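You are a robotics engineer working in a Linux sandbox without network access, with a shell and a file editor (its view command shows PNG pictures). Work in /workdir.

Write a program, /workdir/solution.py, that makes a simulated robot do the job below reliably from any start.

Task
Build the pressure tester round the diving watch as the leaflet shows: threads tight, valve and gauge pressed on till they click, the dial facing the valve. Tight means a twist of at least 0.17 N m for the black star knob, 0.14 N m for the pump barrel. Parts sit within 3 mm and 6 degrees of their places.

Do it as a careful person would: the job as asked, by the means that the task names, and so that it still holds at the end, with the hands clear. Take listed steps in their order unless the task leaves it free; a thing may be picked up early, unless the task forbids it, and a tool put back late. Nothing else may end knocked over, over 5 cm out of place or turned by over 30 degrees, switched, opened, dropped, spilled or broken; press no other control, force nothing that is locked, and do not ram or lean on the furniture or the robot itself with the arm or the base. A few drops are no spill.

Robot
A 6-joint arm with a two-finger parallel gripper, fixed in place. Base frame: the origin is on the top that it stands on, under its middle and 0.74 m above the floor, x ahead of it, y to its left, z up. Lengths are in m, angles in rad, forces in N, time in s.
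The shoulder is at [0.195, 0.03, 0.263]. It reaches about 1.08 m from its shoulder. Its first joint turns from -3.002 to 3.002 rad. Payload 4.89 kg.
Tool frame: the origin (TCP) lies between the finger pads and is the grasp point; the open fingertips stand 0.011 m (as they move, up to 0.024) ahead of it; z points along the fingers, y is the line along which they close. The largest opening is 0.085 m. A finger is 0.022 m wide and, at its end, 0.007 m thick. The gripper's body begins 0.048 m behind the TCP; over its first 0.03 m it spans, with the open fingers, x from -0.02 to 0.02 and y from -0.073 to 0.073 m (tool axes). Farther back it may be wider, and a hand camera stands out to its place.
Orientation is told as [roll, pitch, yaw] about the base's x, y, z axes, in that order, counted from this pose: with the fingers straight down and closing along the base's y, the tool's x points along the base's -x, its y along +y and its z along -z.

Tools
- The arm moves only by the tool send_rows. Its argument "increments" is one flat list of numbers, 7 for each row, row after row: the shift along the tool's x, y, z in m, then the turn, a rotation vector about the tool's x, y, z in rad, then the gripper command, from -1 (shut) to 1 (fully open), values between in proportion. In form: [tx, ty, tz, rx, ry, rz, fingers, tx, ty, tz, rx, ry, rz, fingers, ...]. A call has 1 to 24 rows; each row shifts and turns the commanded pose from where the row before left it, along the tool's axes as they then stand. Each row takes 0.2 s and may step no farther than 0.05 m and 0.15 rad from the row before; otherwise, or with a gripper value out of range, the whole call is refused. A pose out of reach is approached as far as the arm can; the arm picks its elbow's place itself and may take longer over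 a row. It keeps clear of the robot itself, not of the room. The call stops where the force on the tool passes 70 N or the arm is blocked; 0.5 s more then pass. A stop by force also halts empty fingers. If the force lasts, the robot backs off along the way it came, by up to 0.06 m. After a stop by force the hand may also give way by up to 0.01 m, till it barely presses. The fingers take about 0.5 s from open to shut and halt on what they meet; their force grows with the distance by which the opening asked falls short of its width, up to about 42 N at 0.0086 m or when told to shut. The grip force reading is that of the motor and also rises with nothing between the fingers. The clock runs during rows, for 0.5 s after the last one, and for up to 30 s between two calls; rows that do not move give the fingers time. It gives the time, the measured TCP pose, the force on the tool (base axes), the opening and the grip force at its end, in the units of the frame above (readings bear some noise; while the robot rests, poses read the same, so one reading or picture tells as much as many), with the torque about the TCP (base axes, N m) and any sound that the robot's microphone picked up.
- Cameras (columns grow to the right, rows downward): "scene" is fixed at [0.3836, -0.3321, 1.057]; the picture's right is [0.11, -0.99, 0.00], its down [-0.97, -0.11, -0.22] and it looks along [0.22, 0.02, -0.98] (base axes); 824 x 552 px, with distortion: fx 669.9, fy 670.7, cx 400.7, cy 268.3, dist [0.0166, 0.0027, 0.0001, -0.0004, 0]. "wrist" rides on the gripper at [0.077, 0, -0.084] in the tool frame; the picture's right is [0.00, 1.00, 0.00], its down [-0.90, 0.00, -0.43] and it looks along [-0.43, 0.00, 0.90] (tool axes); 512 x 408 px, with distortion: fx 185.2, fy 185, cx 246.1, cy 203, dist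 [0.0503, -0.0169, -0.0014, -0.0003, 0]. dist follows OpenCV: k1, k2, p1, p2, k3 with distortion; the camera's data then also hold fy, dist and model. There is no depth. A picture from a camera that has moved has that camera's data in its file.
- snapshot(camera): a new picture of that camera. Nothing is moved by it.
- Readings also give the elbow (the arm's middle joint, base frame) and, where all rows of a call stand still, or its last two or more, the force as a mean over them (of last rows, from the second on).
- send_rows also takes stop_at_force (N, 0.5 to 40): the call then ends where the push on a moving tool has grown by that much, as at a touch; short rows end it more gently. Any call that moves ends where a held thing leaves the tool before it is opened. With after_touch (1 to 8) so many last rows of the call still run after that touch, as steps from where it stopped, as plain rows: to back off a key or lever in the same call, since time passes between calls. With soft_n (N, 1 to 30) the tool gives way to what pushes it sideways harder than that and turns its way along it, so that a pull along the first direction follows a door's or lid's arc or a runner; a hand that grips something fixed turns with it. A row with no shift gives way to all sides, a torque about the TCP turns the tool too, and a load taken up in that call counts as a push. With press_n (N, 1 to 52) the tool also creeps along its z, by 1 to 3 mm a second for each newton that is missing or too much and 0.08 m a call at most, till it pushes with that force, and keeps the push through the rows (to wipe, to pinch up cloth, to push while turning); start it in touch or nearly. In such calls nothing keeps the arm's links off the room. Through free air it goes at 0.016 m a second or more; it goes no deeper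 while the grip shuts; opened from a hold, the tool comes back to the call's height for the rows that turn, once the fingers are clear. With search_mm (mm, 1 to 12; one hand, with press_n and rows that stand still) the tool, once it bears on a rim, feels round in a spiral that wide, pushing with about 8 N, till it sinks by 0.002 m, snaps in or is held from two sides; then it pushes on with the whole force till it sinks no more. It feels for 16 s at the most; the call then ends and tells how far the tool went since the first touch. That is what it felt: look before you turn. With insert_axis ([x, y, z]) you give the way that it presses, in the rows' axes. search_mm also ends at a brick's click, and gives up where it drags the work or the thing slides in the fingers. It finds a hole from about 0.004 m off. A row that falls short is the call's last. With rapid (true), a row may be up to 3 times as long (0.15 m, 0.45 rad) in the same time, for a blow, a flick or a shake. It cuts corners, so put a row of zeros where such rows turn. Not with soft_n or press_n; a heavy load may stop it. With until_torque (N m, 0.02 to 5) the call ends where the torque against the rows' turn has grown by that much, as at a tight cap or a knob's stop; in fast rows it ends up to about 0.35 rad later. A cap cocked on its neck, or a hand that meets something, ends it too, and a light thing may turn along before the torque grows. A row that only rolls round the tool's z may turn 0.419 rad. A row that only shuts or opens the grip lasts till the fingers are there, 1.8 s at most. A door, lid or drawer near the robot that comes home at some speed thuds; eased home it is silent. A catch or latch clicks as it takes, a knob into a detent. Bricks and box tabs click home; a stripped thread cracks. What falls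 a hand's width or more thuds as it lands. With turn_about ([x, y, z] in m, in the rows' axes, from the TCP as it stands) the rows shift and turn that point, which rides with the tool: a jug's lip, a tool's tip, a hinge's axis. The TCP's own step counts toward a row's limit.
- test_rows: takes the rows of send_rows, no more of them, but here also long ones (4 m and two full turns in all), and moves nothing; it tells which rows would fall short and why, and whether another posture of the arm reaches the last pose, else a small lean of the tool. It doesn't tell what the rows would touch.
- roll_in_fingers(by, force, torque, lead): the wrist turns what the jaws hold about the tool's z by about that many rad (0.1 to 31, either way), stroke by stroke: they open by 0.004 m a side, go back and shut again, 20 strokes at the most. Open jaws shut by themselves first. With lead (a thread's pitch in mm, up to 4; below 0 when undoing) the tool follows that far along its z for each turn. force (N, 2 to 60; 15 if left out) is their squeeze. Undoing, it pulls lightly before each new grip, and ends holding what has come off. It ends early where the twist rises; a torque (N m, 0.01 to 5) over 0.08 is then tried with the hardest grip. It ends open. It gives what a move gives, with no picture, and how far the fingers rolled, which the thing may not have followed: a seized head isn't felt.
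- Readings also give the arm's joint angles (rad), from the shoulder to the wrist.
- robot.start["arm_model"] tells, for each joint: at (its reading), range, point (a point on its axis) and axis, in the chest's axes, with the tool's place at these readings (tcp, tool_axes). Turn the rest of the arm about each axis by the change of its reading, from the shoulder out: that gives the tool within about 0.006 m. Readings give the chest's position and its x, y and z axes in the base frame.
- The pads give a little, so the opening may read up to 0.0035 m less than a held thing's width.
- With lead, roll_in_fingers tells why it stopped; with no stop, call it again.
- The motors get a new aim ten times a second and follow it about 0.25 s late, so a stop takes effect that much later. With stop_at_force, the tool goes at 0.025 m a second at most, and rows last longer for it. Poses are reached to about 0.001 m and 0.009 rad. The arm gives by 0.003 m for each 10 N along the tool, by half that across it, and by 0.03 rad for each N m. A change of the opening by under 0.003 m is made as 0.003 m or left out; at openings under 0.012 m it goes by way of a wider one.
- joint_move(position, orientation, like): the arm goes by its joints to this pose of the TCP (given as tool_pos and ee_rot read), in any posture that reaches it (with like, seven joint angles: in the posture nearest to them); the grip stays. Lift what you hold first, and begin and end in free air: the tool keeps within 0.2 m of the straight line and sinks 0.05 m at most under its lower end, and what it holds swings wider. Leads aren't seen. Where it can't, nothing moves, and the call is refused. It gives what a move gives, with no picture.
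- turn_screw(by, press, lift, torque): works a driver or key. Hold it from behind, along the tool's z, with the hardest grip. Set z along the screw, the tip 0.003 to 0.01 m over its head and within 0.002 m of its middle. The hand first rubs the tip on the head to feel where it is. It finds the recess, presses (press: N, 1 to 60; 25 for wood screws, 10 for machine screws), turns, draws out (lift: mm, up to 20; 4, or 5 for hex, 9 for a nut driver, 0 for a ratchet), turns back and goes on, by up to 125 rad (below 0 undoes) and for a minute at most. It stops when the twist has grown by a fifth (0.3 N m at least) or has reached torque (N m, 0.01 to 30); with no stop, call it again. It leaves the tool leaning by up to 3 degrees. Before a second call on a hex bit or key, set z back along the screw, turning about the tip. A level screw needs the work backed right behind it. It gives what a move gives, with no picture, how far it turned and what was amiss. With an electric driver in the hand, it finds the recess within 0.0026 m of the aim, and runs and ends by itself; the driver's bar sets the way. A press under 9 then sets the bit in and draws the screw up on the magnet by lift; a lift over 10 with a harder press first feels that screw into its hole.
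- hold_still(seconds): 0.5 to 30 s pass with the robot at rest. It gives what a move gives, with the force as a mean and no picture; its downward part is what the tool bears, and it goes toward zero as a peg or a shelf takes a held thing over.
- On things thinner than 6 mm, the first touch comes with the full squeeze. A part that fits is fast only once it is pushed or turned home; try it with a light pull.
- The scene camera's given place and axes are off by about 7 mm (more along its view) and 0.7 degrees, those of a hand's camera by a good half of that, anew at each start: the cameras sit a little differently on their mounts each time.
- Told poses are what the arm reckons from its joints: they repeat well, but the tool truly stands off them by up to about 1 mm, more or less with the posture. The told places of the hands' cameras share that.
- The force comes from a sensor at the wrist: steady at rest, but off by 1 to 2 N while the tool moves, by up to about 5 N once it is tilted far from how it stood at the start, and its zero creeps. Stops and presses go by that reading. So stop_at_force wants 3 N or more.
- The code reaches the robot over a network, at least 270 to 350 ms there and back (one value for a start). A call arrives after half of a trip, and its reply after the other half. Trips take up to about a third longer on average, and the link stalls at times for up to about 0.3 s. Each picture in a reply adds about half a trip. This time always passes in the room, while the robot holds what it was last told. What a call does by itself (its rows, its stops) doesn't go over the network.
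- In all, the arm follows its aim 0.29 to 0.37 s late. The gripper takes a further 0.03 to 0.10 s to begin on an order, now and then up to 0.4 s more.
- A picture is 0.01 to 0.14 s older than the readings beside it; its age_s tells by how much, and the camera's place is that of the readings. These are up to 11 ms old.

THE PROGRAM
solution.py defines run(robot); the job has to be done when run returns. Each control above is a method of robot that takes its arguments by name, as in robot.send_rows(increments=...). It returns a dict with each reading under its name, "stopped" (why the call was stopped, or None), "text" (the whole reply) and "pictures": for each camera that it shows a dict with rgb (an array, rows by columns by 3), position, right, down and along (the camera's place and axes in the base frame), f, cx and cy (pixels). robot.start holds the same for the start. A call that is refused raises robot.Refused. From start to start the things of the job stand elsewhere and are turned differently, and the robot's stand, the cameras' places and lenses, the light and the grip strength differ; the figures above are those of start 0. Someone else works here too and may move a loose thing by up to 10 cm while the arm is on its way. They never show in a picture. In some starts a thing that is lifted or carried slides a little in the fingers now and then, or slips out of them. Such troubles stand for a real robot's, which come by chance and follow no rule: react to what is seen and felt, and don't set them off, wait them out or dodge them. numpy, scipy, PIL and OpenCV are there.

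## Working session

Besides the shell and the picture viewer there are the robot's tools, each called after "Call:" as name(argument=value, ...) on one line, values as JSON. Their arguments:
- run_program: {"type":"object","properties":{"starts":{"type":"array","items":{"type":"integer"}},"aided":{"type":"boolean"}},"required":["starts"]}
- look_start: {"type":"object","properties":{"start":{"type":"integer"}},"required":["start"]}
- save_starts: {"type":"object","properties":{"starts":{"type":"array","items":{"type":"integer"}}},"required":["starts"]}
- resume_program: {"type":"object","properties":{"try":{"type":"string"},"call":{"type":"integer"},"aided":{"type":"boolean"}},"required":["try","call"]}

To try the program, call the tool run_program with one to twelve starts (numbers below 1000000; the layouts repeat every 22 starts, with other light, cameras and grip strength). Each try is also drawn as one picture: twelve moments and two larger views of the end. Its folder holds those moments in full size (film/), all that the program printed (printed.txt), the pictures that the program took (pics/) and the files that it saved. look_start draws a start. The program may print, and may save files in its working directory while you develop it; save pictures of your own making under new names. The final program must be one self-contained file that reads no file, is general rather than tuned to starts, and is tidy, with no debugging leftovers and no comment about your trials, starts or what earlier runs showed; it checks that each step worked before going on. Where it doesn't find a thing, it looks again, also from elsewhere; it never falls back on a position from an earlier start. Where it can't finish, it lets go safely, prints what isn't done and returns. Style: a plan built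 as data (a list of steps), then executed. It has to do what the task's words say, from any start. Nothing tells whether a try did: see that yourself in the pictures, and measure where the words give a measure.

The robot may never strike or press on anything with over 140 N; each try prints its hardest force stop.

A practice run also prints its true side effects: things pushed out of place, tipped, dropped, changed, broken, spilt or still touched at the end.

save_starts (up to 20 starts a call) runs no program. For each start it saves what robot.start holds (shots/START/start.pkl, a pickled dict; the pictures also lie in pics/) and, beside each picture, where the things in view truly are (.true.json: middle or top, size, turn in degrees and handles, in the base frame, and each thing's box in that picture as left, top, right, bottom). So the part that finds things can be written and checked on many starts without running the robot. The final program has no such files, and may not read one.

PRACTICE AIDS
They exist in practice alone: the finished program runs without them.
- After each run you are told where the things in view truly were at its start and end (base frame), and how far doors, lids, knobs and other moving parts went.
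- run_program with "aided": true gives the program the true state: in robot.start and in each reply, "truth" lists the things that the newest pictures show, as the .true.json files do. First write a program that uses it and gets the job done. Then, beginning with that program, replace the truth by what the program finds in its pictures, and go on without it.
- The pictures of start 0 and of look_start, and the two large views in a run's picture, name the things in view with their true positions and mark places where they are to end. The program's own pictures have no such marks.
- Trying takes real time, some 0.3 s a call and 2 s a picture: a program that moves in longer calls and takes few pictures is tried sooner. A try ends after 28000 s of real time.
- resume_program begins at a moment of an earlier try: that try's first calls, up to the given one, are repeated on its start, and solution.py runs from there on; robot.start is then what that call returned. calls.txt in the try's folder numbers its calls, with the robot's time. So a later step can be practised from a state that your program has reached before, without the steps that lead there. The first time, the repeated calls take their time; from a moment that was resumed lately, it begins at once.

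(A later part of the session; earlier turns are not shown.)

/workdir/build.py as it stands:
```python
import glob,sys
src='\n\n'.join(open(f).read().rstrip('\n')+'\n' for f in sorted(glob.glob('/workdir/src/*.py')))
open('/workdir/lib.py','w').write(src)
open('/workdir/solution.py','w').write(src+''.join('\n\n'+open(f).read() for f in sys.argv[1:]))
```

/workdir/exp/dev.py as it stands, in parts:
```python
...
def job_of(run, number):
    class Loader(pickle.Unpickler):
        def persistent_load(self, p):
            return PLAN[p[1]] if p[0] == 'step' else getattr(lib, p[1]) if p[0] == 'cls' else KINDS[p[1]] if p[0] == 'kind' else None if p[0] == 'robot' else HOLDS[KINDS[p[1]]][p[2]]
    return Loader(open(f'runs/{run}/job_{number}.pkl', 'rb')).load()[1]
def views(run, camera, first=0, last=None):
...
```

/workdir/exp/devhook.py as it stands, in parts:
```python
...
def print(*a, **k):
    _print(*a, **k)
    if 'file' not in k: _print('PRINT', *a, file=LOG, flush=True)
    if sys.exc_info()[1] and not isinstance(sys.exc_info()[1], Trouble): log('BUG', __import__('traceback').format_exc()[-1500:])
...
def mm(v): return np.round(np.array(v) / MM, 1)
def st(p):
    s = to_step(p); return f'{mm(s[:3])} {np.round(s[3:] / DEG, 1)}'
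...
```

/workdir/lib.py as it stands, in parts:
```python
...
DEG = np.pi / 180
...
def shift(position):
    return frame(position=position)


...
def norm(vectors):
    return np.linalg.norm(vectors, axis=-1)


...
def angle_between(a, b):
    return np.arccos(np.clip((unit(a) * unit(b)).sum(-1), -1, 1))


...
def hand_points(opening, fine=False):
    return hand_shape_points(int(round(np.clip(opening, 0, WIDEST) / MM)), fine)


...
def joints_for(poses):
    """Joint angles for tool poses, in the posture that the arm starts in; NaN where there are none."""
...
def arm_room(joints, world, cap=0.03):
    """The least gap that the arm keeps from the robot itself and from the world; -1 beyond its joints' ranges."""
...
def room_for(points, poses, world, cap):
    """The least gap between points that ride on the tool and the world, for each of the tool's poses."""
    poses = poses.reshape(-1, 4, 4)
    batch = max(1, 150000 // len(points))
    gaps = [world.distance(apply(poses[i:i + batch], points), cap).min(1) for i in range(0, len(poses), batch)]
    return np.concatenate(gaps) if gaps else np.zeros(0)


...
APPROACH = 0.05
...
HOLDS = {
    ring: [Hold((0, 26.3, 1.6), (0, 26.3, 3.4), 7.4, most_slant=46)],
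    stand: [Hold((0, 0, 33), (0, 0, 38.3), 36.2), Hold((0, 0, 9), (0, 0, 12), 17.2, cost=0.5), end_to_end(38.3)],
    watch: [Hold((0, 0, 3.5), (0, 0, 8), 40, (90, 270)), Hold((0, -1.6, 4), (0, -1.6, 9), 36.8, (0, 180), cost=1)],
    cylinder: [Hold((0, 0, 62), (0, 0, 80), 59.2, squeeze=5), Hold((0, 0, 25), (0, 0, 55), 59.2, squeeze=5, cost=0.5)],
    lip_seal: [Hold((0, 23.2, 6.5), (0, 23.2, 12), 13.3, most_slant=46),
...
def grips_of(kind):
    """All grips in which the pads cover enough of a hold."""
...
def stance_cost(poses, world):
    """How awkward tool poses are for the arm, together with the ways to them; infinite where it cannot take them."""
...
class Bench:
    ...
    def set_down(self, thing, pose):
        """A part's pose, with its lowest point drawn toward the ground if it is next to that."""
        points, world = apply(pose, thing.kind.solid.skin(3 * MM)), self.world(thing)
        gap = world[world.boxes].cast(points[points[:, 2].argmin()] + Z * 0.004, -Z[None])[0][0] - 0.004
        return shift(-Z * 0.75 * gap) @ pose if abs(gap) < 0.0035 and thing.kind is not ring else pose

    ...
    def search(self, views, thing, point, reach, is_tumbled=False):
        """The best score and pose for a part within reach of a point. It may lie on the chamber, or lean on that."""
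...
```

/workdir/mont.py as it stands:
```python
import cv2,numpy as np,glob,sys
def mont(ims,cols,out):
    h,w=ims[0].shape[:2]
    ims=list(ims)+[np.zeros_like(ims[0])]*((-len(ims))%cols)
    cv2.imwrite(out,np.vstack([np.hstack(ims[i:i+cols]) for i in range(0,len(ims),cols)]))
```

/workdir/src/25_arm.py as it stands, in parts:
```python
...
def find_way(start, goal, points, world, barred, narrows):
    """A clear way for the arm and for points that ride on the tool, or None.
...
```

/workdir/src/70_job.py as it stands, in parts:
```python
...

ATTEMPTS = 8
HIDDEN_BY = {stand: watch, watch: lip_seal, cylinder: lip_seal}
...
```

```bash
cd /workdir && awk '/===== 23 /{f=1} /===== 24 /{f=0} f' runs/033_start165/log.txt | cut -c1-170 | head -120; ./lq 033_start154 190 | awk '/===== 21 /{f=1} /===== 22 /{f=0} f'
```

```text
===== 23 screw the pump barrel onto its stud call 895 t 1911.4
> insert
> locate
896 send 9  t1916 [  95.  -643.9   92. ] F [-1.5  0.  -0.3] T [0.0, -0.25, 0.0] o 85.1 0.1  
897 snap 175
898 send 18  t1921 [  86.2 -633.6   90. ] F [-1.4 -0.7  0.4] T [0.12, -0.25, 0.06] o 85.1 0.0  
899 snap 176
900 send 14  t1925 [ 102.8 -649.6   90.8] F [-1.8  0.3 -0.2] T [-0.05, -0.3, 0.01] o 85.1 0.0  
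901 snap 177
located barrel 0.79 [  87.4 -648.6   17.5] err [0.4 0.4 0.5] tilt 95.8 true 96
TAKE lean 60 hold 1 at [22.1  0.  51.9] cost 2.47 open 37.8 37.8 tilts [56, 60] to [  63.5 -559.4    0. ] tilt 0
902 send 1  t1929 [ 102.6 -649.5   90.6] F [-2.3  0.1  0.1] T [-0.03, -0.37, 0.01] o 38.1 0.1  
904 send 24  t1936 [  30.4 -664.4  138. ] F [ 1.8 -0.7  0.3] T [0.06, 0.16, 0.14] o 38.1 0.0  
905 send 3  t1937 [  30.9 -663.6   60.6] F [ 1.3 -1.3  1.1] T [0.08, 0.2, 0.19] o 38.1 0.1  
906 snap 178
> reach_for
907 send 4  t1940 [  54.7 -659.8   43.3] F [ 1.  -0.7  1.2] T [0.02, 0.19, 0.12] o 38.1 0.1  
908 send 2  t1941 [  54.6 -659.8   43.4] F [ 0.6 -0.9  0.8] T [0.05, 0.12, 0.13] o 38.1 0.0  
909 send 2  t1943 [  54.7 -660.7   43.4] F [ 0.7 -0.7  0.2] T [0.05, 0.07, 0.12] o 38.1 0.0  
910 send 2  t1944 [  55.6 -659.6   44.3] F [ 1.  -1.   0.6] T [0.06, 0.13, 0.16] o 38.1 0.1  
911 send 3 {'stop_at_force': 5} t1946 [  67.5 -658.    34.9] F [-0.6 -0.6  2.7] T [0.01, 0.14, 0.11] o 38.1 0.0  
912 send 9 {'stop_at_force': 3} t1948 [  70.  -657.6   34. ] F [ 2.4 -0.5  2.4] T [0.04, 0.1, 0.11] o 38.1 0.1 stopped in row 6: the force on the tool chang 
913 send 1  t1949 [  67.6 -658.3   35.2] F [1.4 0.  0.8] T [-0.01, 0.11, 0.03] o 38.1 0.1  
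reached [-0.5 -0.1 -4.7] [0.2 0.1 0.2]
914 send 1  t1952 [  67.3 -658.4   35.4] F [-0.8 -0.4  4. ] T [0.05, 0.21, 0.13] o 21.1 45.1  
915 send 3 {'stop_at_force': 8} t1953 [  67.9 -658.5   41.6] F [ 0.8 -1.2  0.1] T [0.09, 0.05, 0.17] o 13.3 0.1 stopped in row 3: the held thing left the too 
PRINT screw the pump barrel onto its stud: the part slipped out of the fingers
916 send 2  t1954 [  67.8 -658.5   61. ] F [ 1.3 -0.4 -0.2] T [0.04, 0.05, 0.07] o 13.3 0.1  
> insert
> locate
> look_round
917 send 8  t1957 [  67.4 -658.3  171.4] F [ 1.3 -0.8  0.2] T [0.06, 0.11, 0.13] o 13.3 0.0  
918 send 1  t1959 [  67.4 -658.3  171.3] F [ 1.3 -0.8  0.1] T [0.07, 0.1, 0.12] o 85.1 0.1  
920 send 13  t1963 [  80.9 -650.3  170.4] F [-1.1 -1.   1. ] T [0.13, -0.2, 0.01] o 85.1 0.0  
921 snap 179
922 send 18  t1969 [ 114.7 -601.1  159. ] F [-1.4 -1.2  0.5] T [0.19, -0.25, 0.02] o 85.1 0.1  
923 snap 180
924 send 14  t1973 [ 134.5 -678.4  159.8] F [-1.3  0.8 -0.5] T [-0.13, -0.2, 0.02] o 85.1 0.1  
925 snap 181
926 send 10  t1977 [  86.6 -706.2  159.3] F [-0.9  0.2  0.1] T [-0.04, -0.16, -0.03] o 85.1 0.0  
927 snap 182
looked round barrel 0.84 err [-0.1 -0.1  0.6] tilt 95.7 true 96 [(array([  92., -644.,   17.]), 96)]
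928 send 4  t1980 [  91.3 -660.7   91.1] F [-1.  -0.6  0.4] T [0.04, -0.18, -0.03] o 85.1 0.0  
929 snap 183
930 send 18  t1986 [  83.2 -649.    92. ] F [-1.4 -0.6  0.2] T [0.08, -0.25, -0.02] o 85.1 0.1  
931 snap 184
933 send 22  t1992 [  75.  -645.2   91.5] F [-0.1 -0.1  0.1] T [0.03, -0.03, 0.0] o 85.1 0.1  
934 snap 185
located barrel 0.8 [  91.8 -644.1   17.4] err [-0.2 -0.1  0.4] tilt 95.8 true 96
TAKE lean -60 hold 1 at [-22.1   0.   51.9] cost 2.64 open 37.8 37.8 tilts [56, 60] to [  63.5 -559.4    0. ] tilt 0
935 send 1  t1996 [  75.  -645.2   91.4] F [-0.1 -0.3  0.5] T [0.06, -0.01, 0.0] o 38.5 0.1  
937 send 24  t2003 [  47.9 -651.5   92.1] F [ 1.5 -0.5  0.7] T [0.05, 0.2, 0.09] o 38.5 0.0  
938 send 9  t2006 [  35.1 -657.9   60.4] F [ 1.6 -0.2  0.6] T [0.01, 0.19, 0.08] o 38.5 0.0  
939 snap 186
> reach_for
940 send 4  t2008 [  59.8 -655.4   43.3] F [ 1.3 -0.5  0.8] T [0.04, 0.18, 0.11] o 38.1 0.0  
941 send 2  t2010 [  59.4 -655.4   43.3] F [ 1.4 -0.6  0.6] T [0.05, 0.16, 0.13] o 38.1 0.0  
942 send 2  t2011 [  59.1 -654.4   43.3] F [ 0.9 -0.9  0.5] T [0.08, 0.1, 0.14] o 38.1 0.1  
943 send 2  t2013 [  59.6 -655.2   44.6] F [ 1.6 -0.9  0.2] T [0.07, 0.11, 0.14] o 38.5 0.0  
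944 send 3 {'stop_at_force': 5} t2015 [  71.2 -652.7   35.1] F [ 1.7 -0.8  1.6] T [0.05, 0.09, 0.14] o 38.1 0.0 stopped in row 3: the force on the tool chang 
945 send 6  t2017 [  34.6 -658.9   59.7] F [ 1.9 -0.2  0.8] T [0.02, 0.22, 0.06] o 38.5 0.0  
PRINT screw the pump barrel onto its stud: the fingers met something on their way to a part
946 send 2  t2018 [  34.3 -658.9   79.8] F [ 1.7 -0.5  0.8] T [0.03, 0.21, 0.12] o 38.5 0.1  
> insert
> locate
947 send 1  t2020 [  34.3 -658.9   79.7] F [ 1.7 -0.7  0.8] T [0.05, 0.21, 0.14] o 38.5 0.0  
948 send 1  t2021 [  34.4 -658.9   79.7] F [ 1.8 -0.6  0.8] T [0.04, 0.23, 0.13] o 85.1 0.0  
949 send 12  t2025 [  81.2 -644.3   91.7] F [-1.3  0.   0.2] T [-0.01, -0.23, 0.0] o 85.1 0.0  
950 snap 187
952 send 18  t2031 [  83.1 -631.1   90.9] F [-0.8 -0.5  0.7] T [0.1, -0.13, 0.04] o 85.1 0.1  
953 snap 188
955 send 14  t2036 [  77.2 -651.9   90.7] F [-0.2 -0.2  0.8] T [0.01, -0.03, 0.02] o 85.1 0.1  
956 snap 189
located barrel 0.79 [  91.8 -644.1   17.3] err [-0.2 -0.1  0.3] tilt 95.6 true 96
TAKE lean 52 hold 1 at [19.5  0.  61. ] cost 3.97 open 28.8 37.8 tilts [51, 52] to [  63.5 -559.4    0. ] tilt 0
957 send 1  t2040 [  77.2 -651.8   91.1] F [-0.3 -0.5  1.1] T [0.04, -0.02, 0.03] o 28.5 0.0  
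PRINT screw the pump barrel onto its stud: no clear way for the arm
958 send 2  t2042 [  77.  -652.4  110.8] F [-0.3 -0.2 -0.2] T [0.04, -0.08, 0.01] o 28.5 0.1  
> insert
> locate
959 send 1  t2044 [  77.1 -652.3  110.7] F [0.  0.1 0.1] T [-0.02, -0.04, 0.0] o 28.5 0.0  
960 send 1  t2046 [  77.1 -652.3  110.7] F [0.1 0.  0.2] T [0.0, -0.02, 0.01] o 84.7 0.0  
961 send 5  t2048 [ 100.1 -639.6   92.2] F [-1.5 -0.7  0.3] T [0.08, -0.25, 0.0] o 84.7 0.0  
962 snap 190
963 send 18  t2053 [  92.1 -627.8   89.9] F [-1.1 -0.5  0. ] T [0.06, -0.21, 0.05] o 84.7 0.1  
964 snap 191
965 send 14  t2058 [ 106.9 -645.1   90.7] F [-1.8 -0.4 -0.1] T [0.03, -0.3, -0.02] o 84.7 0.0  
966 snap 192
located barrel 0.79 [  92.1 -644.    17.4] err [ 0.1 -0.   0.4] tilt 95.8 true 96
TAKE lean -52 hold 1 at [-19.5   0.   61. ] cost 3.95 open 28.8 37.8 tilts [52, 52] to [  63.5 -559.4   -0. ] tilt 0
967 send 1  t2062 [ 106.7 -645.    90.6] F [-1.9 -0.3 -0.3] T [0.03, -0.3, -0.02] o 29.2 0.1  
PRINT screw the pump barrel onto its stud: no clear way for the arm
968 send 2  t2064 [ 106.7 -644.9  110.9] F [-1.5 -0.7 -0.2] T [0.07, -0.24, -0.05] o 29.2 0.0  
> insert
> locate
969 send 1  t2066 [ 106.7 -644.8  110.8] F [-1.5 -0.5 -0.1] T [0.04, -0.26, -0.03] o 29.2 0.1  
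970 send 1  t2068 [ 106.7 -644.8  110.9] F [-1.4 -0.6  0. ] T [0.05, -0.24, -0.04] o 84.7 0.0  
971 send 5  t2070 [  82.  -644.5   92.3] F [-0.9 -0.7  0.9] T [0.09, -0.17, 0.0] o 84.7 0.1  
972 snap 193
974 send 18  t2076 [  83.9 -630.6   90.4] F [-0.9 -0.6  0.1] T [0.08, -0.16, 0.04] o 84.7 0.0  
975 snap 194
977 send 14  t2080 [  77.6 -653.1   91. ] F [ 0.  -0.5  0.6] T [0.03, 0.0, 0.03] o 84.7 0.0  
978 snap 195
located barrel 0.79 [  92.  -644.2   17.4] err [-0.  -0.2  0.4] tilt 95.7 true 96
TAKE lean 60 hold 1 at [22.1  0.  51.9] cost 5.55 open 37.8 37.8 tilts [56, 60] to [  63.5 -559.4    0. ] tilt 0
979 send 1  t2087 [  77.7 -652.9   90.9] F [ 0.  -0.5  0.6] T [0.04, 0.0, 0.03] o 38.1 0.1  
980 send 14  t2091 [  35.6 -659.3   61. ] F [ 1.3 -1.4  1.1] T [0.1, 0.21, 0.21] o 38.1 0.0  
981 snap 196
> reach_for
982 send 4  t2094 [  59.3 -655.1   43.1] F [ 0.8 -0.8  1.1] T [0.04, 0.17, 0.14] o 38.1 0.0  
983 send 2  t2095 [  59.5 -655.    44.2] F [ 1.1 -1.4  0.4] T [0.12, 0.1, 0.21] o 38.1 0.0  
984 send 2  t2097 [  60.5 -654.8   43.2] F [ 1.6 -1.   0.6] T [0.07, 0.18, 0.16] o 38.1 0.0  
985 send 2  t2098 [  59.6 -655.8   44.2] F [ 1.5 -0.9  0.5] T [0.07, 0.16, 0.16] o 38.1 0.1  
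986 send 3 {'stop_at_force': 5} t2100 [  72.1 -653.2   35.2] F [-0.6 -1.   3.3] T [0.0, 0.19, 0.1] o 38.1 0.0  
987 send 10 {'stop_at_force': 3} t2102 [  73.9 -652.9   34.5] F [ 2.8 -1.2  3.2] T [0.01, 0.23, 0.13] o 38.1 0.0 stopped in row 5: the force on the tool chang 
988 send 1  t2103 [  72.5 -653.1   34.3] F [ 2.7 -0.6  2.4] T [0.05, 0.14, 0.14] o 38.1 0.0  
reached [ 0.4 -0.5 -4.1] [-0.1  0.   0.3]
989 send 1  t2105 [  72.1 -653.2   34.2] F [ 2.3 -1.1  1.3] T [0.07, 0.26, 0.18] o 21.5 45.2  
990 send 4 {'stop_at_force': 8} t2107 [  72.2 -652.9   46.7] F [ 2.  -0.9 -1.5] T [0.07, 0.2, 0.15] o 21.5 45.6  
991 send 4  t2109 [  71.7 -653.1   85. ] F [ 1.6 -0.8 -1.6] T [0.06, 0.13, 0.14] o 21.5 45.4  
===== 21 press the valve on call 695 t 1421.7
located valve 0.7 [ 833.3 -297.1   15.1] err [0.3 0.9 0.1] tilt 86.3 true 87
TAKE lean 82 hold 0 at [21.9  0.  22.1] cost 1.79 open 29.6 29.6 tilts [4, 7] to [ 531.6 -149.4    6.6] tilt 90
reached [0.6 0.2 0.3] [0.3 0.  0. ]
in hand [-0.5 -0.   0.1] [ 0.1 -1.8  0.6] [0.37, 0.55] err [1.  0.5 0.1] tilt 88.0 true 87
in hand [-0.5 -0.   0.1] [ 0.1 -1.7  0.6] [0.59, 0.6] err [-1.3  0.5  0.2] tilt 89.8 true 89
located valve 0.73 [ 542.8 -143.7    6.5] err [-0.2  0.3 -0.5] tilt 86.5 true 87
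TAKE lean 60 hold 0 at [22.1  0.  25.1] cost 1.32 open 29.6 29.6 tilts [27, 60] to [ 499.8 -185.8   -0. ] tilt 0
reached [-0.1  0.  -0.2] [-0.2 -0.3  0.1]
in hand [-0.7 -0.1  0.3] [ 0.1 -0.6  0.2] [0.53, 0.64] err [-0.5  0.2  0.4] tilt 87.5 true 87
PRINT press the valve on: no clear way for the arm
in hand [-0.7 -0.1  0.2] [ 0.1 -0.6  0.2] [0.48, 0.49] err [ 0.6  2.5 -0.5] tilt 87.3 true 87
located valve 0.7 [485.5 -31.8  14.5] err [ 0.5  1.2 -0.5] tilt 87.1 true 87
TAKE lean 60 hold 0 at [22.1  0.  25.1] cost 1.34 open 29.6 29.6 tilts [27, 60] to [485.4 -30.2   8. ] tilt 0
reached [-0.1 -0.3 -0.2] [0.2 0.3 0.2]
in hand [-1.2 -0.   0.4] [-0.3 -0.1 -0.4] [0.4, 0.54] err [ 0.6  1.9 -0.5] tilt 87.0 true 87
in hand [-1.2 -0.   0.4] [-0.3 -0.2 -0.4] [0.65, 0.66] err [-0.4  0.7 -1.7] tilt 0.1 true 1
located valve 0.66 [486.5 -30.3  20.3] err [ 0.5  0.7 -0.7] tilt 0.6 true 0
TAKE lean 0 hold 0 at [ 0.   0.  36.8] cost 0.00 open 29.6 29.6 tilts [1, 0] to [ 539.4 -376.   131.2] tilt 0
reached [0.3 0.2 0. ] [ 0.1 -0.  -0.1]
in hand [-0. -0. -0.] [ 0. -0. -0.] [0.63, 0.63] err [0.2 0.6 0.1] tilt 1.0 true 1
in hand [-0. -0. -0.] [ 0. -0.  0.] [0.51, 0.55] err [ 0.2  0.6 -0.3] tilt 0.4 true 0
in hand [-0. -0. -0.] [ 0. -0. -0.] [0.38, 0.41] err [ 0.5  0.9 -0.1] tilt 0.5 true 0
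inserted 7.2 [-0.2  0.3  1.8]
pushed 12 [ 539.8 -375.8  166.9] [-1.3  1.5  7.8] 0
pushed 20 [ 539.6 -375.6  165.4] [ 0.6  0.6 11.8] 0
pushed 28 [ 539.8 -376.1  161.2] [ 0.7  0.5 14.5] 1
in hand [-0.  0. -0.] [-0.  0. -0.] [0.43, 0.46] err [ 0.5  1.  -0.4] tilt 0.4 true 2
inspected 0.69 [0.8 0.3] 3.6 err [ 0.6  0.9 -0.3] tilt 3.3 true 2 yaw 11 z 0.137
pushed 40 [ 539.9 -375.9  173.5] [-4.4  8.2 28.2] 1
pushed 40 [ 539.9 -375.7  173.5] [-4.4  5.9 34.2] 1
pushed 40 [ 539.7 -375.6  173.5] [-2.2  4.6 38.1] 1
pressed 40 1
inspected 0.71 [ 0.5 -0.1] 1.8 err [0.8 1.1 0.3] tilt 1.4 true 1 yaw 11 z 0.136
```

```bash
cd /workdir && python3 build.py exp/devhook.py && cat > exp/t88.py <<'EOF'
from dev import *
job = job_of('033_start165', 23)
bench, arm = job.bench, job.arm
th = next(t for t in bench.parts if t.kind is barrel)
V = views('033_start165', bench.camera, 187, 190)
q, pose = bench.search(V, th, np.array([0.092,-0.644,0.017]), 0.03); th.pose = bench.set_down(th, pose); print(q, mm(th.centre))
start = V[-1].tool
world = bench.world()
for g in grips_of(barrel):
    if g.hold is HOLDS[barrel][1] and abs(abs(g.lean/DEG)-52.5)<1 and norm(np.abs(mm(g.pose[:3,3]))-(19.5,0,61))<0.3:
        for t in g.turns:
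            p = th.pose @ t @ g.pose
            if abs(angle_between(p[:3,2],-Z)/DEG-51.5)<1.5 and np.isfinite(stance_cost(p[None], bench.world(th))[0]):
                goal = p @ shift(-Z*APPROACH)
                ends = joints_for(np.stack([start, goal]))
                pts = hand_points(0.0288)
                print(round(g.lean/DEG), st(goal), ends.round(2), 'armroom', arm_room(ends, world), 'hand', room_for(pts, np.stack([start,goal]), world, 0.025))
                for nar in (0,0.12):
                    w = find_way(*ends, pts, world, set(), nar); print(nar, w and w[0])
                for h in (0.04,0.09,0.15,0.22):
                    j = joints_for(shift(Z*h)@goal); print(' lift', h, arm_room(j, world), j.round(2))
                for d in (0.05,0.12):
                    j = joints_for(goal@shift(-Z*d)); print(' back', d, arm_room(j, world), j.round(2))
EOF
python3 exp/t88.py; grep -n "no clear way" -B8 runs/033_start154/log.txt | cut -c1-170
```

```text
0.7952457579315708 [  91.8 -644.1   17.3]
-52 [  70.6 -589.8   63.8] [129.4 -33.5  37.6] [[-1.84  0.71  1.52  1.98  1.33 -2.39]
 [-2.04  0.85  2.29  3.84  0.95  1.84]] armroom [0.03  0.018] hand [0.025 0.024]
0 None
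0.12 None
 lift 0.04 [-0.002] [[-2.04  0.73  2.32  3.74  0.95  1.84]]
 lift 0.09 [-0.024] [[-2.04  0.57  2.34  3.6   0.95  1.84]]
 lift 0.15 [-0.025] [[-2.04  0.38  2.34  3.41  0.95  1.84]]
 lift 0.22 [-0.024] [[-2.04  0.19  2.3   3.18  0.95  1.84]]
 back 0.05 [-0.027] [[-2.12  0.74  2.42  3.81  0.9   1.76]]
 back 0.12 [-0.088] [[-2.25  0.53  2.58  3.67  0.82  1.62]]
52 [  70.6 -589.8   63.8] [ 35.1 135.8 -54.7] [[-1.84  0.71  1.52  1.98  1.33 -2.39]
 [-2.04  0.85  2.29  3.84  0.95 -1.3 ]] armroom [0.03  0.018] hand [0.025 0.024]
0 None
0.12 None
 lift 0.04 [-0.002] [[-2.04  0.73  2.32  3.74  0.95 -1.3 ]]
 lift 0.09 [-0.024] [[-2.04  0.57  2.34  3.6   0.95 -1.3 ]]
 lift 0.15 [-0.025] [[-2.04  0.38  2.34  3.41  0.95 -1.3 ]]
 lift 0.22 [-0.024] [[-2.04  0.19  2.3   3.18  0.95 -1.3 ]]
 back 0.05 [-0.027] [[-2.12  0.74  2.42  3.81  0.9  -1.38]]
 back 0.12 [-0.088] [[-2.25  0.53  2.58  3.67  0.82 -1.52]]
1015-739 send 3 {'stop_at_force': 3} t1526 [ 553.  -138.5   29.4] F [-0.7  0.5 -0.7] T [-0.09, -0.01, 0.05] o 29.9 0.0  
1016-reached [-0.1  0.  -0.2] [-0.2 -0.3  0.1]
1017-740 send 1  t1528 [ 553.1 -138.4   29.5] F [-0.4  0.4 -0.7] T [-0.09, 0.0, 0.04] o 13.6 38.3  
1018-741 send 4 {'stop_at_force': 8} t1530 [ 553.2 -138.3   41.4] F [-0.7  0.6 -1.7] T [-0.14, 0.02, 0.03] o 13.6 38.1  
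1019-742 send 4  t1531 [ 552.7 -138.    79.5] F [-0.9  0.5 -1.5] T [-0.12, 0.0, 0.04] o 13.6 38.4  
1020-> look
1021-743 snap 142
1022-in hand [-0.7 -0.1  0.3] [ 0.1 -0.6  0.2] [0.53, 0.64] err [-0.5  0.2  0.4] tilt 87.5 true 87
1023:PRINT press the valve on: no clear way for the arm
```

```bash
cd /workdir && cat src/40_view.py src/45_search.py
```

```text
# ---------------------------------------------------------------- pictures

# Shades of each colour: log(red / green), log(blue / green) and log brightness, then the spread of each.
SHADES = [(MAT, -.14, -.18, .1, .02, .02, .25), (MAT, -.13, -.19, -.4, .03, .03, .3),
          (WOOD, .17, -.27, .1, .025, .035, .25), (WOOD, .2, -.32, -.5, .04, .06, .35),
          (NOTHING, -.06, -.21, 0, .035, .02, .3), (NOTHING, .02, -.235, 0, .035, .022, .3),
          (NOTHING, .09, -.255, 0, .035, .025, .3),
          (BLUE, -.19, .23, -.15, .06, .05, .25), (BLUE, -.16, .13, -.7, .06, .07, .3), (BLUE, -.1, .13, .15, .04, .04, .15),
          (BLACK, .02, -.01, -.95, .045, .05, .3), (BLACK, .02, 0, -.45, .03, .035, .2),
          (BLACK, .09, -.12, -.65, .04, .05, .2), (BLACK, -.05, -.08, -.65, .035, .04, .2),
          (METAL, .01, 0, .25, .03, .035, .3), (METAL, .02, -.03, -.3, .06, .06, .3),
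          (BRASS, .22, -.64, -.25, .08, .08, .35), (BRASS, .1, -.45, .2, .05, .11, .25), (BRASS, .03, -.15, .5, .03, .1, .1),
          (RED, .85, -.1, -.45, .14, .07, .35), (RED, .55, -.12, -.3, .15, .06, .4),
          (ORANGE, .61, -.38, -.2, .05, .04, .25), (ORANGE, .6, -.37, -.9, .08, .07, .3),
          (GLASS, -.19, -.13, -.1, .025, .025, .2), (GLASS, -.1, -.125, -.1, .035, .028, .2),
          (GLASS, -.02, -.145, -.1, .035, .028, .2), (GLASS, .06, -.18, -.1, .035, .025, .2),
          (GLASS, -.13, -.055, .07, .025, .03, .14), (GLASS, -.075, -.04, .07, .025, .03, .14),
          (GLASS, -.03, -.085, .05, .03, .025, .14),
          (RIM, -.135, -.096, 0, .025, .022, .15), (RIM, -.054, -.04, .1, .035, .03, .2),
          (RIM, -.01, -.105, 0, .035, .022, .15), (RIM, .07, -.155, 0, .028, .022, .15),
          (DIAL, -.13, .15, -.5, .07, .07, .35), (DIAL, -.03, .04, .1, .04, .04, .35),
          (STEEL, -.03, -.02, -.2, .12, .14, .35),
          (WHITE, .03, -.04, .4, .03, .04, .25), (WHITE, .04, -.08, -.05, .05, .05, .25)]
SHADE_LOW, SHADE_STEP, SHADE_COUNT = np.array([-.6, -1.1, -2]), np.array([.02, .02, .1]), (90, 90, 28)
MAT_COLOUR = np.array([0.85, 1, 0.81])
WHITE_LEVEL = 25000


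@lru_cache(None)
def likeness_table():
    """For every shade, how well it fits each colour: from -1 to 1, stored as 0 to 200."""
    axes = [low + step * (np.arange(count) + 0.5) for low, step, count in zip(SHADE_LOW, SHADE_STEP, SHADE_COUNT)]
    density, count = np.zeros((len(COLOURS) + 1,) + SHADE_COUNT, np.float32), np.zeros(len(COLOURS) + 1, np.float32)
    for colour, *numbers in SHADES:
        bells = [np.exp(-0.5 * ((axis - mean) / width) ** 2) / width for axis, mean, width in zip(axes, numbers, numbers[3:])]
        density[colour] += np.einsum("i,j,k->ijk", *bells)
        count[colour] += 1
    density = density.reshape(len(count), -1).T / count
    share = np.full(len(count), 0.03, np.float32)
    share[[MAT, WOOD, NOTHING, RIM]] = 0.12, 0.12, 0.12, 0
    odds = np.log((density[:, :-1] + 1) / (density @ share + 1.5)[:, None])
    return np.round(np.clip(odds, -2, 2) * 50 + 100).astype(np.uint8)


def shade_index(samples):
    logs = np.log(samples.astype(np.float32) / WHITE_LEVEL + 0.15)
    shades = (logs[..., 0] - logs[..., 1], logs[..., 2] - logs[..., 1], logs.mean(-1))
    return np.ravel_multi_index([((s - low) / step).astype(int) for s, low, step in zip(shades, SHADE_LOW, SHADE_STEP)],
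                                SHADE_COUNT, mode="clip")


def likeness(samples, colours):
    return likeness_table()[shade_index(samples), colours] / 100 - 1


@dataclass(eq=False)
class Camera:
    """What is learnt about a camera: how far its told place is ahead of its mount, how it sits, and the mat's colour in it."""
    ahead: float = 0
    error: np.ndarray = field(default_factory=frame)
    mat: tuple = (140, 165, 135)


class View:
    """A picture, freed of distortion and colour cast, and the pose from which it was taken."""

    def __init__(self, picture, camera, tool=None, opening=WIDEST, held=Solid()):
        self.camera, self.tool, self.opening, self.held = camera, tool, opening, held
        self.focal, self.middle = picture["f"], np.array([picture["cx"], picture["cy"]])
        lens = np.array([[self.focal, 0, self.middle[0]], [0, picture["fy"], self.middle[1]], [0, 0, 1]])
        ideal = np.array([[self.focal, 0, self.middle[0]], [0, self.focal, self.middle[1]], [0, 0, 1]])
        self.size = picture["rgb"].shape[1::-1]
        maps = cv2.initUndistortRectifyMap(lens, np.array(picture["dist"], float), None, ideal, self.size, cv2.CV_32FC1)
        self.filled = ((maps[0] > 1) & (maps[0] < self.size[0] - 2) & (maps[1] > 1) & (maps[1] < self.size[1] - 2))[::2, ::2]
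        image = cv2.GaussianBlur(picture["rgb"].astype(np.float32), (0, 0), 0.6)
        some = image[::3, ::3].reshape(-1, 3)
        green = some[(some[:, 1] > 1.07 * some[:, [0, 2]].max(1)) & (some[:, 1] > 90)]
        if len(green) > 0.03 * len(some):
            camera.mat = np.median(green, 0)
        image = cv2.remap(image, *maps, cv2.INTER_CUBIC) * (WHITE_LEVEL * MAT_COLOUR / camera.mat)
        self.image = np.clip(image, 0, 65535).astype(np.uint16)
        axes = np.stack([picture["right"], picture["down"], picture["along"]], 1)
        self.told = frame(Rotation.from_matrix(axes).as_matrix(), picture["position"]) @ shift(-Z * camera.ahead)
        self.depths = {}

    @property
    def pose(self):
        return self.told @ self.camera.error

    @property
    def eye(self):
        return self.pose[:3, 3]

    def project(self, points):
        """The pixels and depths of points."""
        local = (points - self.eye) @ self.pose[:3, :3]
        return self.focal * local[..., :2] / np.maximum(local[..., 2:], 1e-3) + self.middle, local[..., 2]

    def rays(self, pixels):
        flat = (pixels - self.middle) / self.focal
        return np.concatenate([flat, np.ones_like(flat[..., :1])], -1) @ self.pose[:3, :3].T

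    def grid(self):
        """Every second pixel."""
        return np.stack(np.meshgrid(*map(np.arange, self.filled.shape[::-1])), -1) * 2 + 0.5

    def free_depths(self):
        """How far the camera sees, at the grid's pixels, before the robot or what it holds gets in the way."""
        key = (self.held, tuple(np.round(self.camera.error[:3, 3] / MM)))
        if key not in self.depths:
            robot = ROBOT_PLATE if self.tool is None else ROBOT_PLATE + (gripper(self.opening) + self.held).at(self.tool)
            depths = np.where(self.filled, np.minimum(robot.cast(self.eye, self.rays(self.grid()))[0], 9), 0)
            self.depths = {key: ndimage.minimum_filter(depths, 3, mode="constant")}
        return self.depths[key]

    def free_depth(self, pixels):
        index = np.clip(pixels // 2, 0, np.array(self.filled.shape[::-1]) - 1).astype(int)
        return self.free_depths()[index[..., 1], index[..., 0]]

    def sees(self, points):
        pixels, depth = self.project(points)
        return (depth > 0.02) & (depth < self.free_depth(pixels))

    def sample(self, pixels):
        return cv2.remap(self.image, pixels.astype(np.float32), None, cv2.INTER_LINEAR).astype(np.float32)


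# ---------------------------------------------------------------- fitting shapes to pictures

@dataclass
class Match:
    """How the edges of a shape lie against those in a picture."""
    points: np.ndarray
    pieces: np.ndarray
    slopes: np.ndarray
    offsets: np.ndarray
    weights: np.ndarray
    clear: np.ndarray


def match_edges(view, solid, pose, reach, others=Solid()):
    """Looks for the solid's edges in the picture, up to reach pixels from where they are expected."""
    eye = spot(inverse(pose), view.eye)
    points, ways, pieces = solid.outline(eye, solid.spacing)
    seen = view.sees(apply(pose, points))
    points, ways, pieces = points[seen], ways[seen], pieces[seen]
    around = others.between(view.eye, pose[:3, 3], solid.extent).at(inverse(pose))
    scene = solid + around[around.colours != GLASS]
    seen = scene[scene.colours != GLASS].cast(eye, points - eye)[0] > 1 - 0.8 * MM / norm(points - eye)
    points, ways, pieces = points[seen], ways[seen], pieces[seen]
    if not len(points):
        return None
    to_camera = inverse(view.pose) @ pose
    local, ways = apply(to_camera, points), ways @ to_camera[:3, :3].T
    flat = local[:, :2] / local[:, 2:]
    ahead = ways[:, :2] - flat * ways[:, 2:]
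    across = unit(ahead)[:, ::-1] * (1, -1)
    slopes = np.hstack([across, -(across * flat).sum(1, keepdims=True)]) * view.focal / local[:, 2:]
    steps = np.arange(-2 * reach - 3, 2 * reach + 4) / 2
    pixels = (view.focal * flat + view.middle)[:, None] + steps[:, None] * across[:, None]
    profile = sum(view.sample(pixels + side * unit(ahead)[:, None]) for side in (-1, 0, 1)) / 3

    change = (profile[:, 2:] - profile[:, :-2]) / WHITE_LEVEL
    grey = change.mean(-1, keepdims=True)
    contrast = norm(grey + (change - grey) * np.where(np.isin(solid.colours[pieces], (GLASS, RIM)), 4, 2)[:, None, None])
    before, here, after = contrast[:, 1:-3], contrast[:, 2:-2], contrast[:, 3:-1]

    beside = view.rays(pixels[:, 2 * reach + 3 + np.array([-2, 2])]) @ pose[:3, :3]
    first, second = solid.colour_of(solid.cast(eye, beside)[1]).T
    agreement = 1
    for own, other, side in ((first, second, profile[:, :-6]), (second, first, profile[:, 6:])):
        fits = np.where((own == NOTHING)[:, None], 0.4 - 0.6 * likeness(side, other[:, None]), likeness(side, own[:, None]))
        agreement = agreement * np.clip(0.65 + 0.55 * fits, 0.15, 1)

    strength = np.where((here > before) & (here >= after), here ** 2 / (here ** 2 + 0.06 ** 2), 0) * agreement
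    steps = steps[3:-3]
    best = np.arange(len(points)), (strength * here ** 0.3 * np.exp(-0.7 * (steps / reach) ** 2)).argmax(1)
    offsets = steps[best[1]] + 0.25 * (after - before)[best] / np.maximum((2 * here - before - after)[best], 1e-6)
    clear = np.minimum(norm(ahead) * 1.5, 1) * np.where(first == second, 0.25, 1)
    return Match(points, pieces, slopes, np.where(strength[best] > 0, offsets, 0), strength[best] * clear, clear)


def spread_of(shift_mm, turn_deg):
    """The information matrix for a pose that is known to so much along and about its axes."""
    return np.diag(np.concatenate([np.broadcast_to(shift_mm, 3) * MM, np.broadcast_to(turn_deg, 3) * DEG]) ** -2.0)


LOOSE = spread_of(5, 8)
MOUNT = spread_of(4, 0.5)


def fit(views, solid, pose, reaches=(5, 4, 3, 2, 2), known=LOOSE, others=Solid(), camera=None):
    """The pose at which the solid's edges fit the pictures best. A camera's mount is corrected with it."""
    prior = pose
    for reach in reaches:
        rows, offsets, weights = [np.zeros((0, 12))], [np.zeros(0)], [np.zeros(0)]
        for view in views:
            match = match_edges(view, solid, pose, reach, others)
            if match:
                to_camera = inverse(view.pose) @ pose
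                own = match.slopes @ to_camera[:3, :3]
                mount = -np.hstack([match.slopes, np.cross(apply(to_camera, match.points), match.slopes)])
                rows.append(np.hstack([own, np.cross(match.points, own), mount * (view.camera is camera)]))
                offsets.append(match.offsets)
                weights.append(match.weights)
        rows, offsets, weights = np.concatenate(rows), np.concatenate(offsets), np.concatenate(weights)
        held = block_diag(known, MOUNT)
        pull = -held @ np.concatenate([to_step(inverse(prior) @ pose), to_step(camera.error if camera else np.eye(4))])
        step = np.zeros(12)
        for width in np.array([1.5, 0.9, 0.6, 0.45]) * reach:
            trust = weights / (1 + ((offsets - rows @ step) / width) ** 2) ** 2
            step = np.linalg.solve((rows.T * trust) @ rows + held, rows.T @ (trust * offsets) + pull)
        pose = pose @ from_step(step[:6])
        if camera:
            camera.error = camera.error @ from_step(step[6:])
    return pose


def edge_score(views, solid, pose, others=Solid()):
    """The share of the solid's edges that the pictures show where they should be."""
    matches = [match for match in (match_edges(view, solid, pose, 2, others) for view in views) if match]
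    found = sum((match.weights * np.exp(-match.offsets ** 2)).sum() for match in matches)
    return found / (sum(match.clear.sum() for match in matches) + 5)


def colour_score(views, solid, pose, others=Solid()):
    """How well the pictures show the solid's colours inside its outline, and others just outside: -1 to 1."""
    placed, inside, outside = solid.at(pose), [], []
    for view in views:
        pixels = view.project(apply(pose, solid.edges(solid.spacing)[0]))[0]
        low, high = np.maximum(pixels.min(0) - 5, 0), np.minimum(pixels.max(0) + 5, view.size)
        if np.any(high - low < 8):
            continue
        stride = max(1, np.sqrt(np.prod(high - low)) / 45)
        grid = np.stack(np.meshgrid(*[np.arange(a, b, stride) for a, b in zip(low, high)]), -1)
        rays = view.rays(grid)
        depth, piece = placed.cast(view.eye, rays)
        if np.all(piece == NOTHING):
            continue
        gap, nearest = ndimage.distance_transform_edt(piece == NOTHING, return_indices=True)
        around = others.between(view.eye, pose[:3, 3], solid.extent)
        cover = np.minimum(around[around.colours != GLASS].cast(view.eye, rays)[0], view.free_depth(grid))
        seen = depth[tuple(nearest)] < cover + 2 * MM
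        fits = likeness(view.sample(grid), solid.colours[piece[tuple(nearest)]])
        inside.extend(fits[seen & (gap == 0)])
        outside.extend(-fits[seen & (gap * stride > 1.5) & (gap <= max(1.5, 4 / stride))])
    return 0.65 * np.sum(inside) / (len(inside) + 20) + 0.35 * np.sum(outside) / (len(outside) + 20)


def score(views, solid, pose, others=Solid()):
    return (edge_score(views, solid, pose, others) + colour_score(views, solid, pose, others)) / 2
# ---------------------------------------------------------------- searching the pictures

MOST_POSES = 300000


class Volume:
    """A block of space in which each cell knows how well the pictures show it in each colour."""

    def __init__(self, views, origin, low, high, grain, masked=Solid()):
        self.views, self.grain = views, grain
        self.corner = origin @ shift(low)
        self.shape = tuple(np.ceil((np.array(high) - low) / grain).astype(int)[::-1] + 1)
        self.shades = [shade_index(view.image).astype(np.int32) for view in views]
        self.planes = [self.warps(view, masked) for view in views]
        self.known = {}

    def warps(self, view, masked):
        """For each level of cells: the map from cells to pixels, and how well the camera sees each cell."""
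        to_camera = (inverse(view.pose) @ self.corner)[:3] * ([self.grain] * 3 + [1])
        to_pixels = np.array([[view.focal, 0, view.middle[0]], [0, view.focal, view.middle[1]], [0, 0, 1]]) @ to_camera
        depth = to_camera[2, 0] * np.arange(self.shape[2]) + to_camera[2, 1] * np.arange(self.shape[1])[:, None]
        hidden = masked.cast(view.eye, view.rays(view.grid()))[1] != NOTHING
        depths, planes = np.where(ndimage.binary_dilation(hidden), 0, view.free_depths()), []
        for level in range(self.shape[0]):
            warp = np.stack([to_pixels[:, 0], to_pixels[:, 1], to_pixels[:, 2] * level + to_pixels[:, 3]], 1)
            free = self.warped(depths, np.diag([0.5, 0.5, 1]) @ warp)
            away = depth + warp[2, 2]
            sharpness = np.where((away > 0.02) & (away < free), np.minimum(view.focal / away, 1500) ** 2 / 1e4, 0)
            planes.append((warp, sharpness.astype(np.uint8)))
        return planes

    def warped(self, image, warp):
        return cv2.warpPerspective(image, warp, self.shape[:0:-1], flags=cv2.INTER_LINEAR | cv2.WARP_INVERSE_MAP)

    def places(self, colour):
        """The middles of the lowest level's cells that have a colour."""
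        return apply(self.corner, np.argwhere(self.cells(colour)[:1] > 30)[:, ::-1] * self.grain)

    def cells(self, colour):
        if colour not in self.known:
            total, count = np.zeros((2,) + self.shape, np.float32)
            for shades, planes in zip(self.shades, self.planes):
                image = np.take(likeness_table()[:, colour], shades) / np.float32(100) - 1
                for level, (warp, seen) in enumerate(planes):
                    total[level] += self.warped(image, warp) * seen
                    count[level] += seen
            self.known[colour] = np.round(100 * total / (count + 5)).astype(np.int8)
        return self.known[colour]


@lru_cache(None)
def patterns(kind):
    """For each way that a kind of thing may lie: its pose, and points on it and round it with colours and weights."""
    found, random = [], np.random.default_rng(0)
    for up in kind.ups:
        pose = swing(up, Z) @ shift(-kind.solid.middle)
        pose = shift(-Z * kind.solid.at(pose).bounds()[0][:, 2].min()) @ pose
        solid = kind.solid.at(pose)
        reach = np.abs(solid.bounds())[..., :2].max() + 2.5 * kind.grain
        grid = np.stack(np.meshgrid(*[np.linspace(-reach, reach, 48)] * 2, solid.middle[2:]), -1)[:, :, 0]
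        points, colours = [], []
        for way in -tilts(Z, 25)[::-2]:
            depth, piece = solid.cast(grid - way, np.broadcast_to(way, grid.shape))
            hit = piece != NOTHING
            points.extend(grid[hit] + (depth[hit, None] - 1) * way)
            colours.extend(solid.colours[piece[hit]])
        gap, nearest = ndimage.distance_transform_edt(~hit, return_indices=True)
        rim = np.abs(gap * 2 * reach / 47 - 1.6 * kind.grain) < 0.6 * kind.grain
        points, colours = np.array(points)[np.not_equal(colours, STEEL)], np.array(colours)[np.not_equal(colours, STEEL)]
        on, off = random.permutation(len(points))[:90], random.permutation(rim.sum())[:45]
        anchor = np.argmax([np.sum(colours[norm(points - point) < 1.5 * kind.grain] == colour) * np.mean(colours == colour)
                            for point, colour in zip(points[on], colours[on])])
        on[[0, anchor]] = on[[anchor, 0]]
        halo = (grid + Z * (1 - depth[tuple(nearest)])[..., None])[rim][off]
        weights = np.bincount(colours[on])[colours[on]] ** -0.35
        found.append((pose, np.vstack([points[on], halo]), np.append(colours[on], solid.colours[piece[tuple(nearest)]][rim][off]),
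                      np.append(0.65 * weights / weights.sum(), np.full(len(off), -0.35 / len(off)))))
    return found


def matches(volume, kind, allowed, more_floors=()):
    """The rough poses in which a kind of thing suits the colours in a volume, and how well."""
    found, shape = [], np.array(volume.shape[::-1])
    ways_to_lie = list(itertools.product(patterns(kind), kind.floors + more_floors))
    for (pose, points, colours, weights), floor in ways_to_lie:
        angles = round_about(1 if kind.folds != 1 and abs(pose[2, 2]) > 0.99 else kind.turns)
        pose, points = shift(Z * floor * MM) @ pose, points + Z * (floor * MM - volume.corner[2, 3])
        offsets = np.round(apply(turn(Z, angles), points) / volume.grain).astype(int)
        offsets[..., 2] = np.clip(offsets[..., 2], 0, shape[2] - 1)
        anchors = np.argwhere(volume.cells(colours[0])[offsets[0, 0, 2]] > 0)[:, ::-1]
        turned = np.repeat(np.arange(len(angles)), len(anchors))
        places = (anchors - offsets[:, :1, :2]).reshape(-1, 2)
        total = np.zeros(len(places))
        for number, (colour, weight) in enumerate(zip(colours, weights)):
            x, y = np.clip(places + offsets[turned, number, :2], 0, shape[:2] - 1).T
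            total += volume.cells(colour)[offsets[0, number, 2], y, x] * (weight / 100)
            if number in (5, 15, 40):
                keep = total > (-0.25 if number < 40 else 0) * weights[:number + 1].sum()
                places, turned, total = places[keep], turned[keep], total[keep]
        best = np.argsort(-total)[:min(np.sum(total > 0), 3000)]
        table = volume.corner @ shift(-Z * volume.corner[2, 3])
        poses = table @ shift(np.pad(places[best] * volume.grain, ((0, 0), (0, 1)))) @ turn(Z, angles)[turned[best]] @ pose
        keep = np.flatnonzero(allowed(poses, floor) if allowed else np.ones(len(poses)))[:MOST_POSES // len(ways_to_lie)]
        found.append((total[best][keep], poses[keep]))
    return [np.concatenate(column) for column in zip(*found)]


def likeliest(kind, totals, poses, count):
    """The best of the poses that differ from each other."""
    best = []
    while len(best) < count and len(totals):
        best.append(poses[totals.argmax()])
        keep = ~alike(kind, poses, best[-1])
        totals, poses = totals[keep], poses[keep]
    return best


def guesses(volume, kind, count, allowed=None):
    return likeliest(kind, *matches(volume, kind, allowed), count)


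def centre(kind, poses):
    return spot(poses, kind.solid.middle)


def alike(kind, poses, pose, angle=35 * DEG):
    """Whether poses are much the same as a pose."""
    near = norm(centre(kind, poses) - centre(kind, pose)) < 8 * kind.solid.spacing
    near &= poses[..., :3, 2] @ pose[:3, 2] > np.cos(angle)
    return near & (poses[..., :3, 0] @ pose[:3, 0] > np.cos(angle)) if kind.folds == 1 else near


def best_views(views, point, count, radius=0.02):
    """The views that show the space round a point largest."""
    probes = point + radius * np.vstack([np.zeros(3), X, -X, Y, -Y])
    merit = [view.sees(probes).mean() ** 2 * view.focal / norm(point - view.eye) for view in views]
    return [views[i] for i in np.argsort(merit)[::-1][:count] if merit[i] > 0]


def refine(views, kind, pose, others=Solid(), reaches=None):
    """A rough pose made exact, with its score."""
    known = spread_of((15, 15, 0.5), (0.1, 0.1, 8)) if kind.ups is UPRIGHT else LOOSE
    centred = kind.solid.centred
    reaches = reaches or (10, 7) * (kind.name == cylinder.name) + (5, 3, 2, 2)
    results = []
    for angle in (0, np.pi / kind.folds) if kind.folds > 1 else (0,):
        start = pose @ turn(Z, angle) @ shift(kind.solid.middle)
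        fitted = fit(views, centred, start, reaches, known, others)
        results.append((score(views, centred, fitted, others) + kind.faintness, fitted @ shift(-kind.solid.middle)))
    return max(results, key=lambda result: result[0])
```

```bash
cd /workdir && sed -i 's/^ATTEMPTS = 8$/ATTEMPTS = 12/' src/70_job.py && python3 build.py && cp -r src src_v8 && python3 -m pyflakes solution.py 2>&1 | head; python3 -c "
import ast,sys; ast.parse(open('solution.py').read()); import solution; print('ok', len(open('solution.py').read().splitlines()))"; grep -nE "open\(|pickle|truth|debug|DEBUG|TODO|start [0-9]|run [0-9]" solution.py; grep -n "print(" solution.py; md5sum solution.py
```

```text
python3.13: No module named pyflakes
ok 2525
2227:            print(f"{self.left[0].text}: {trouble}")
2250:                print(f"{step.text}: to be done again")
2521:        print("Not done:", "; ".join(step.text for step in job.left))
2525:        print("The hand could not be lifted clear:", trouble)
ae0b6a0c7776bbf61f1789f01e87e14a  solution.py
```

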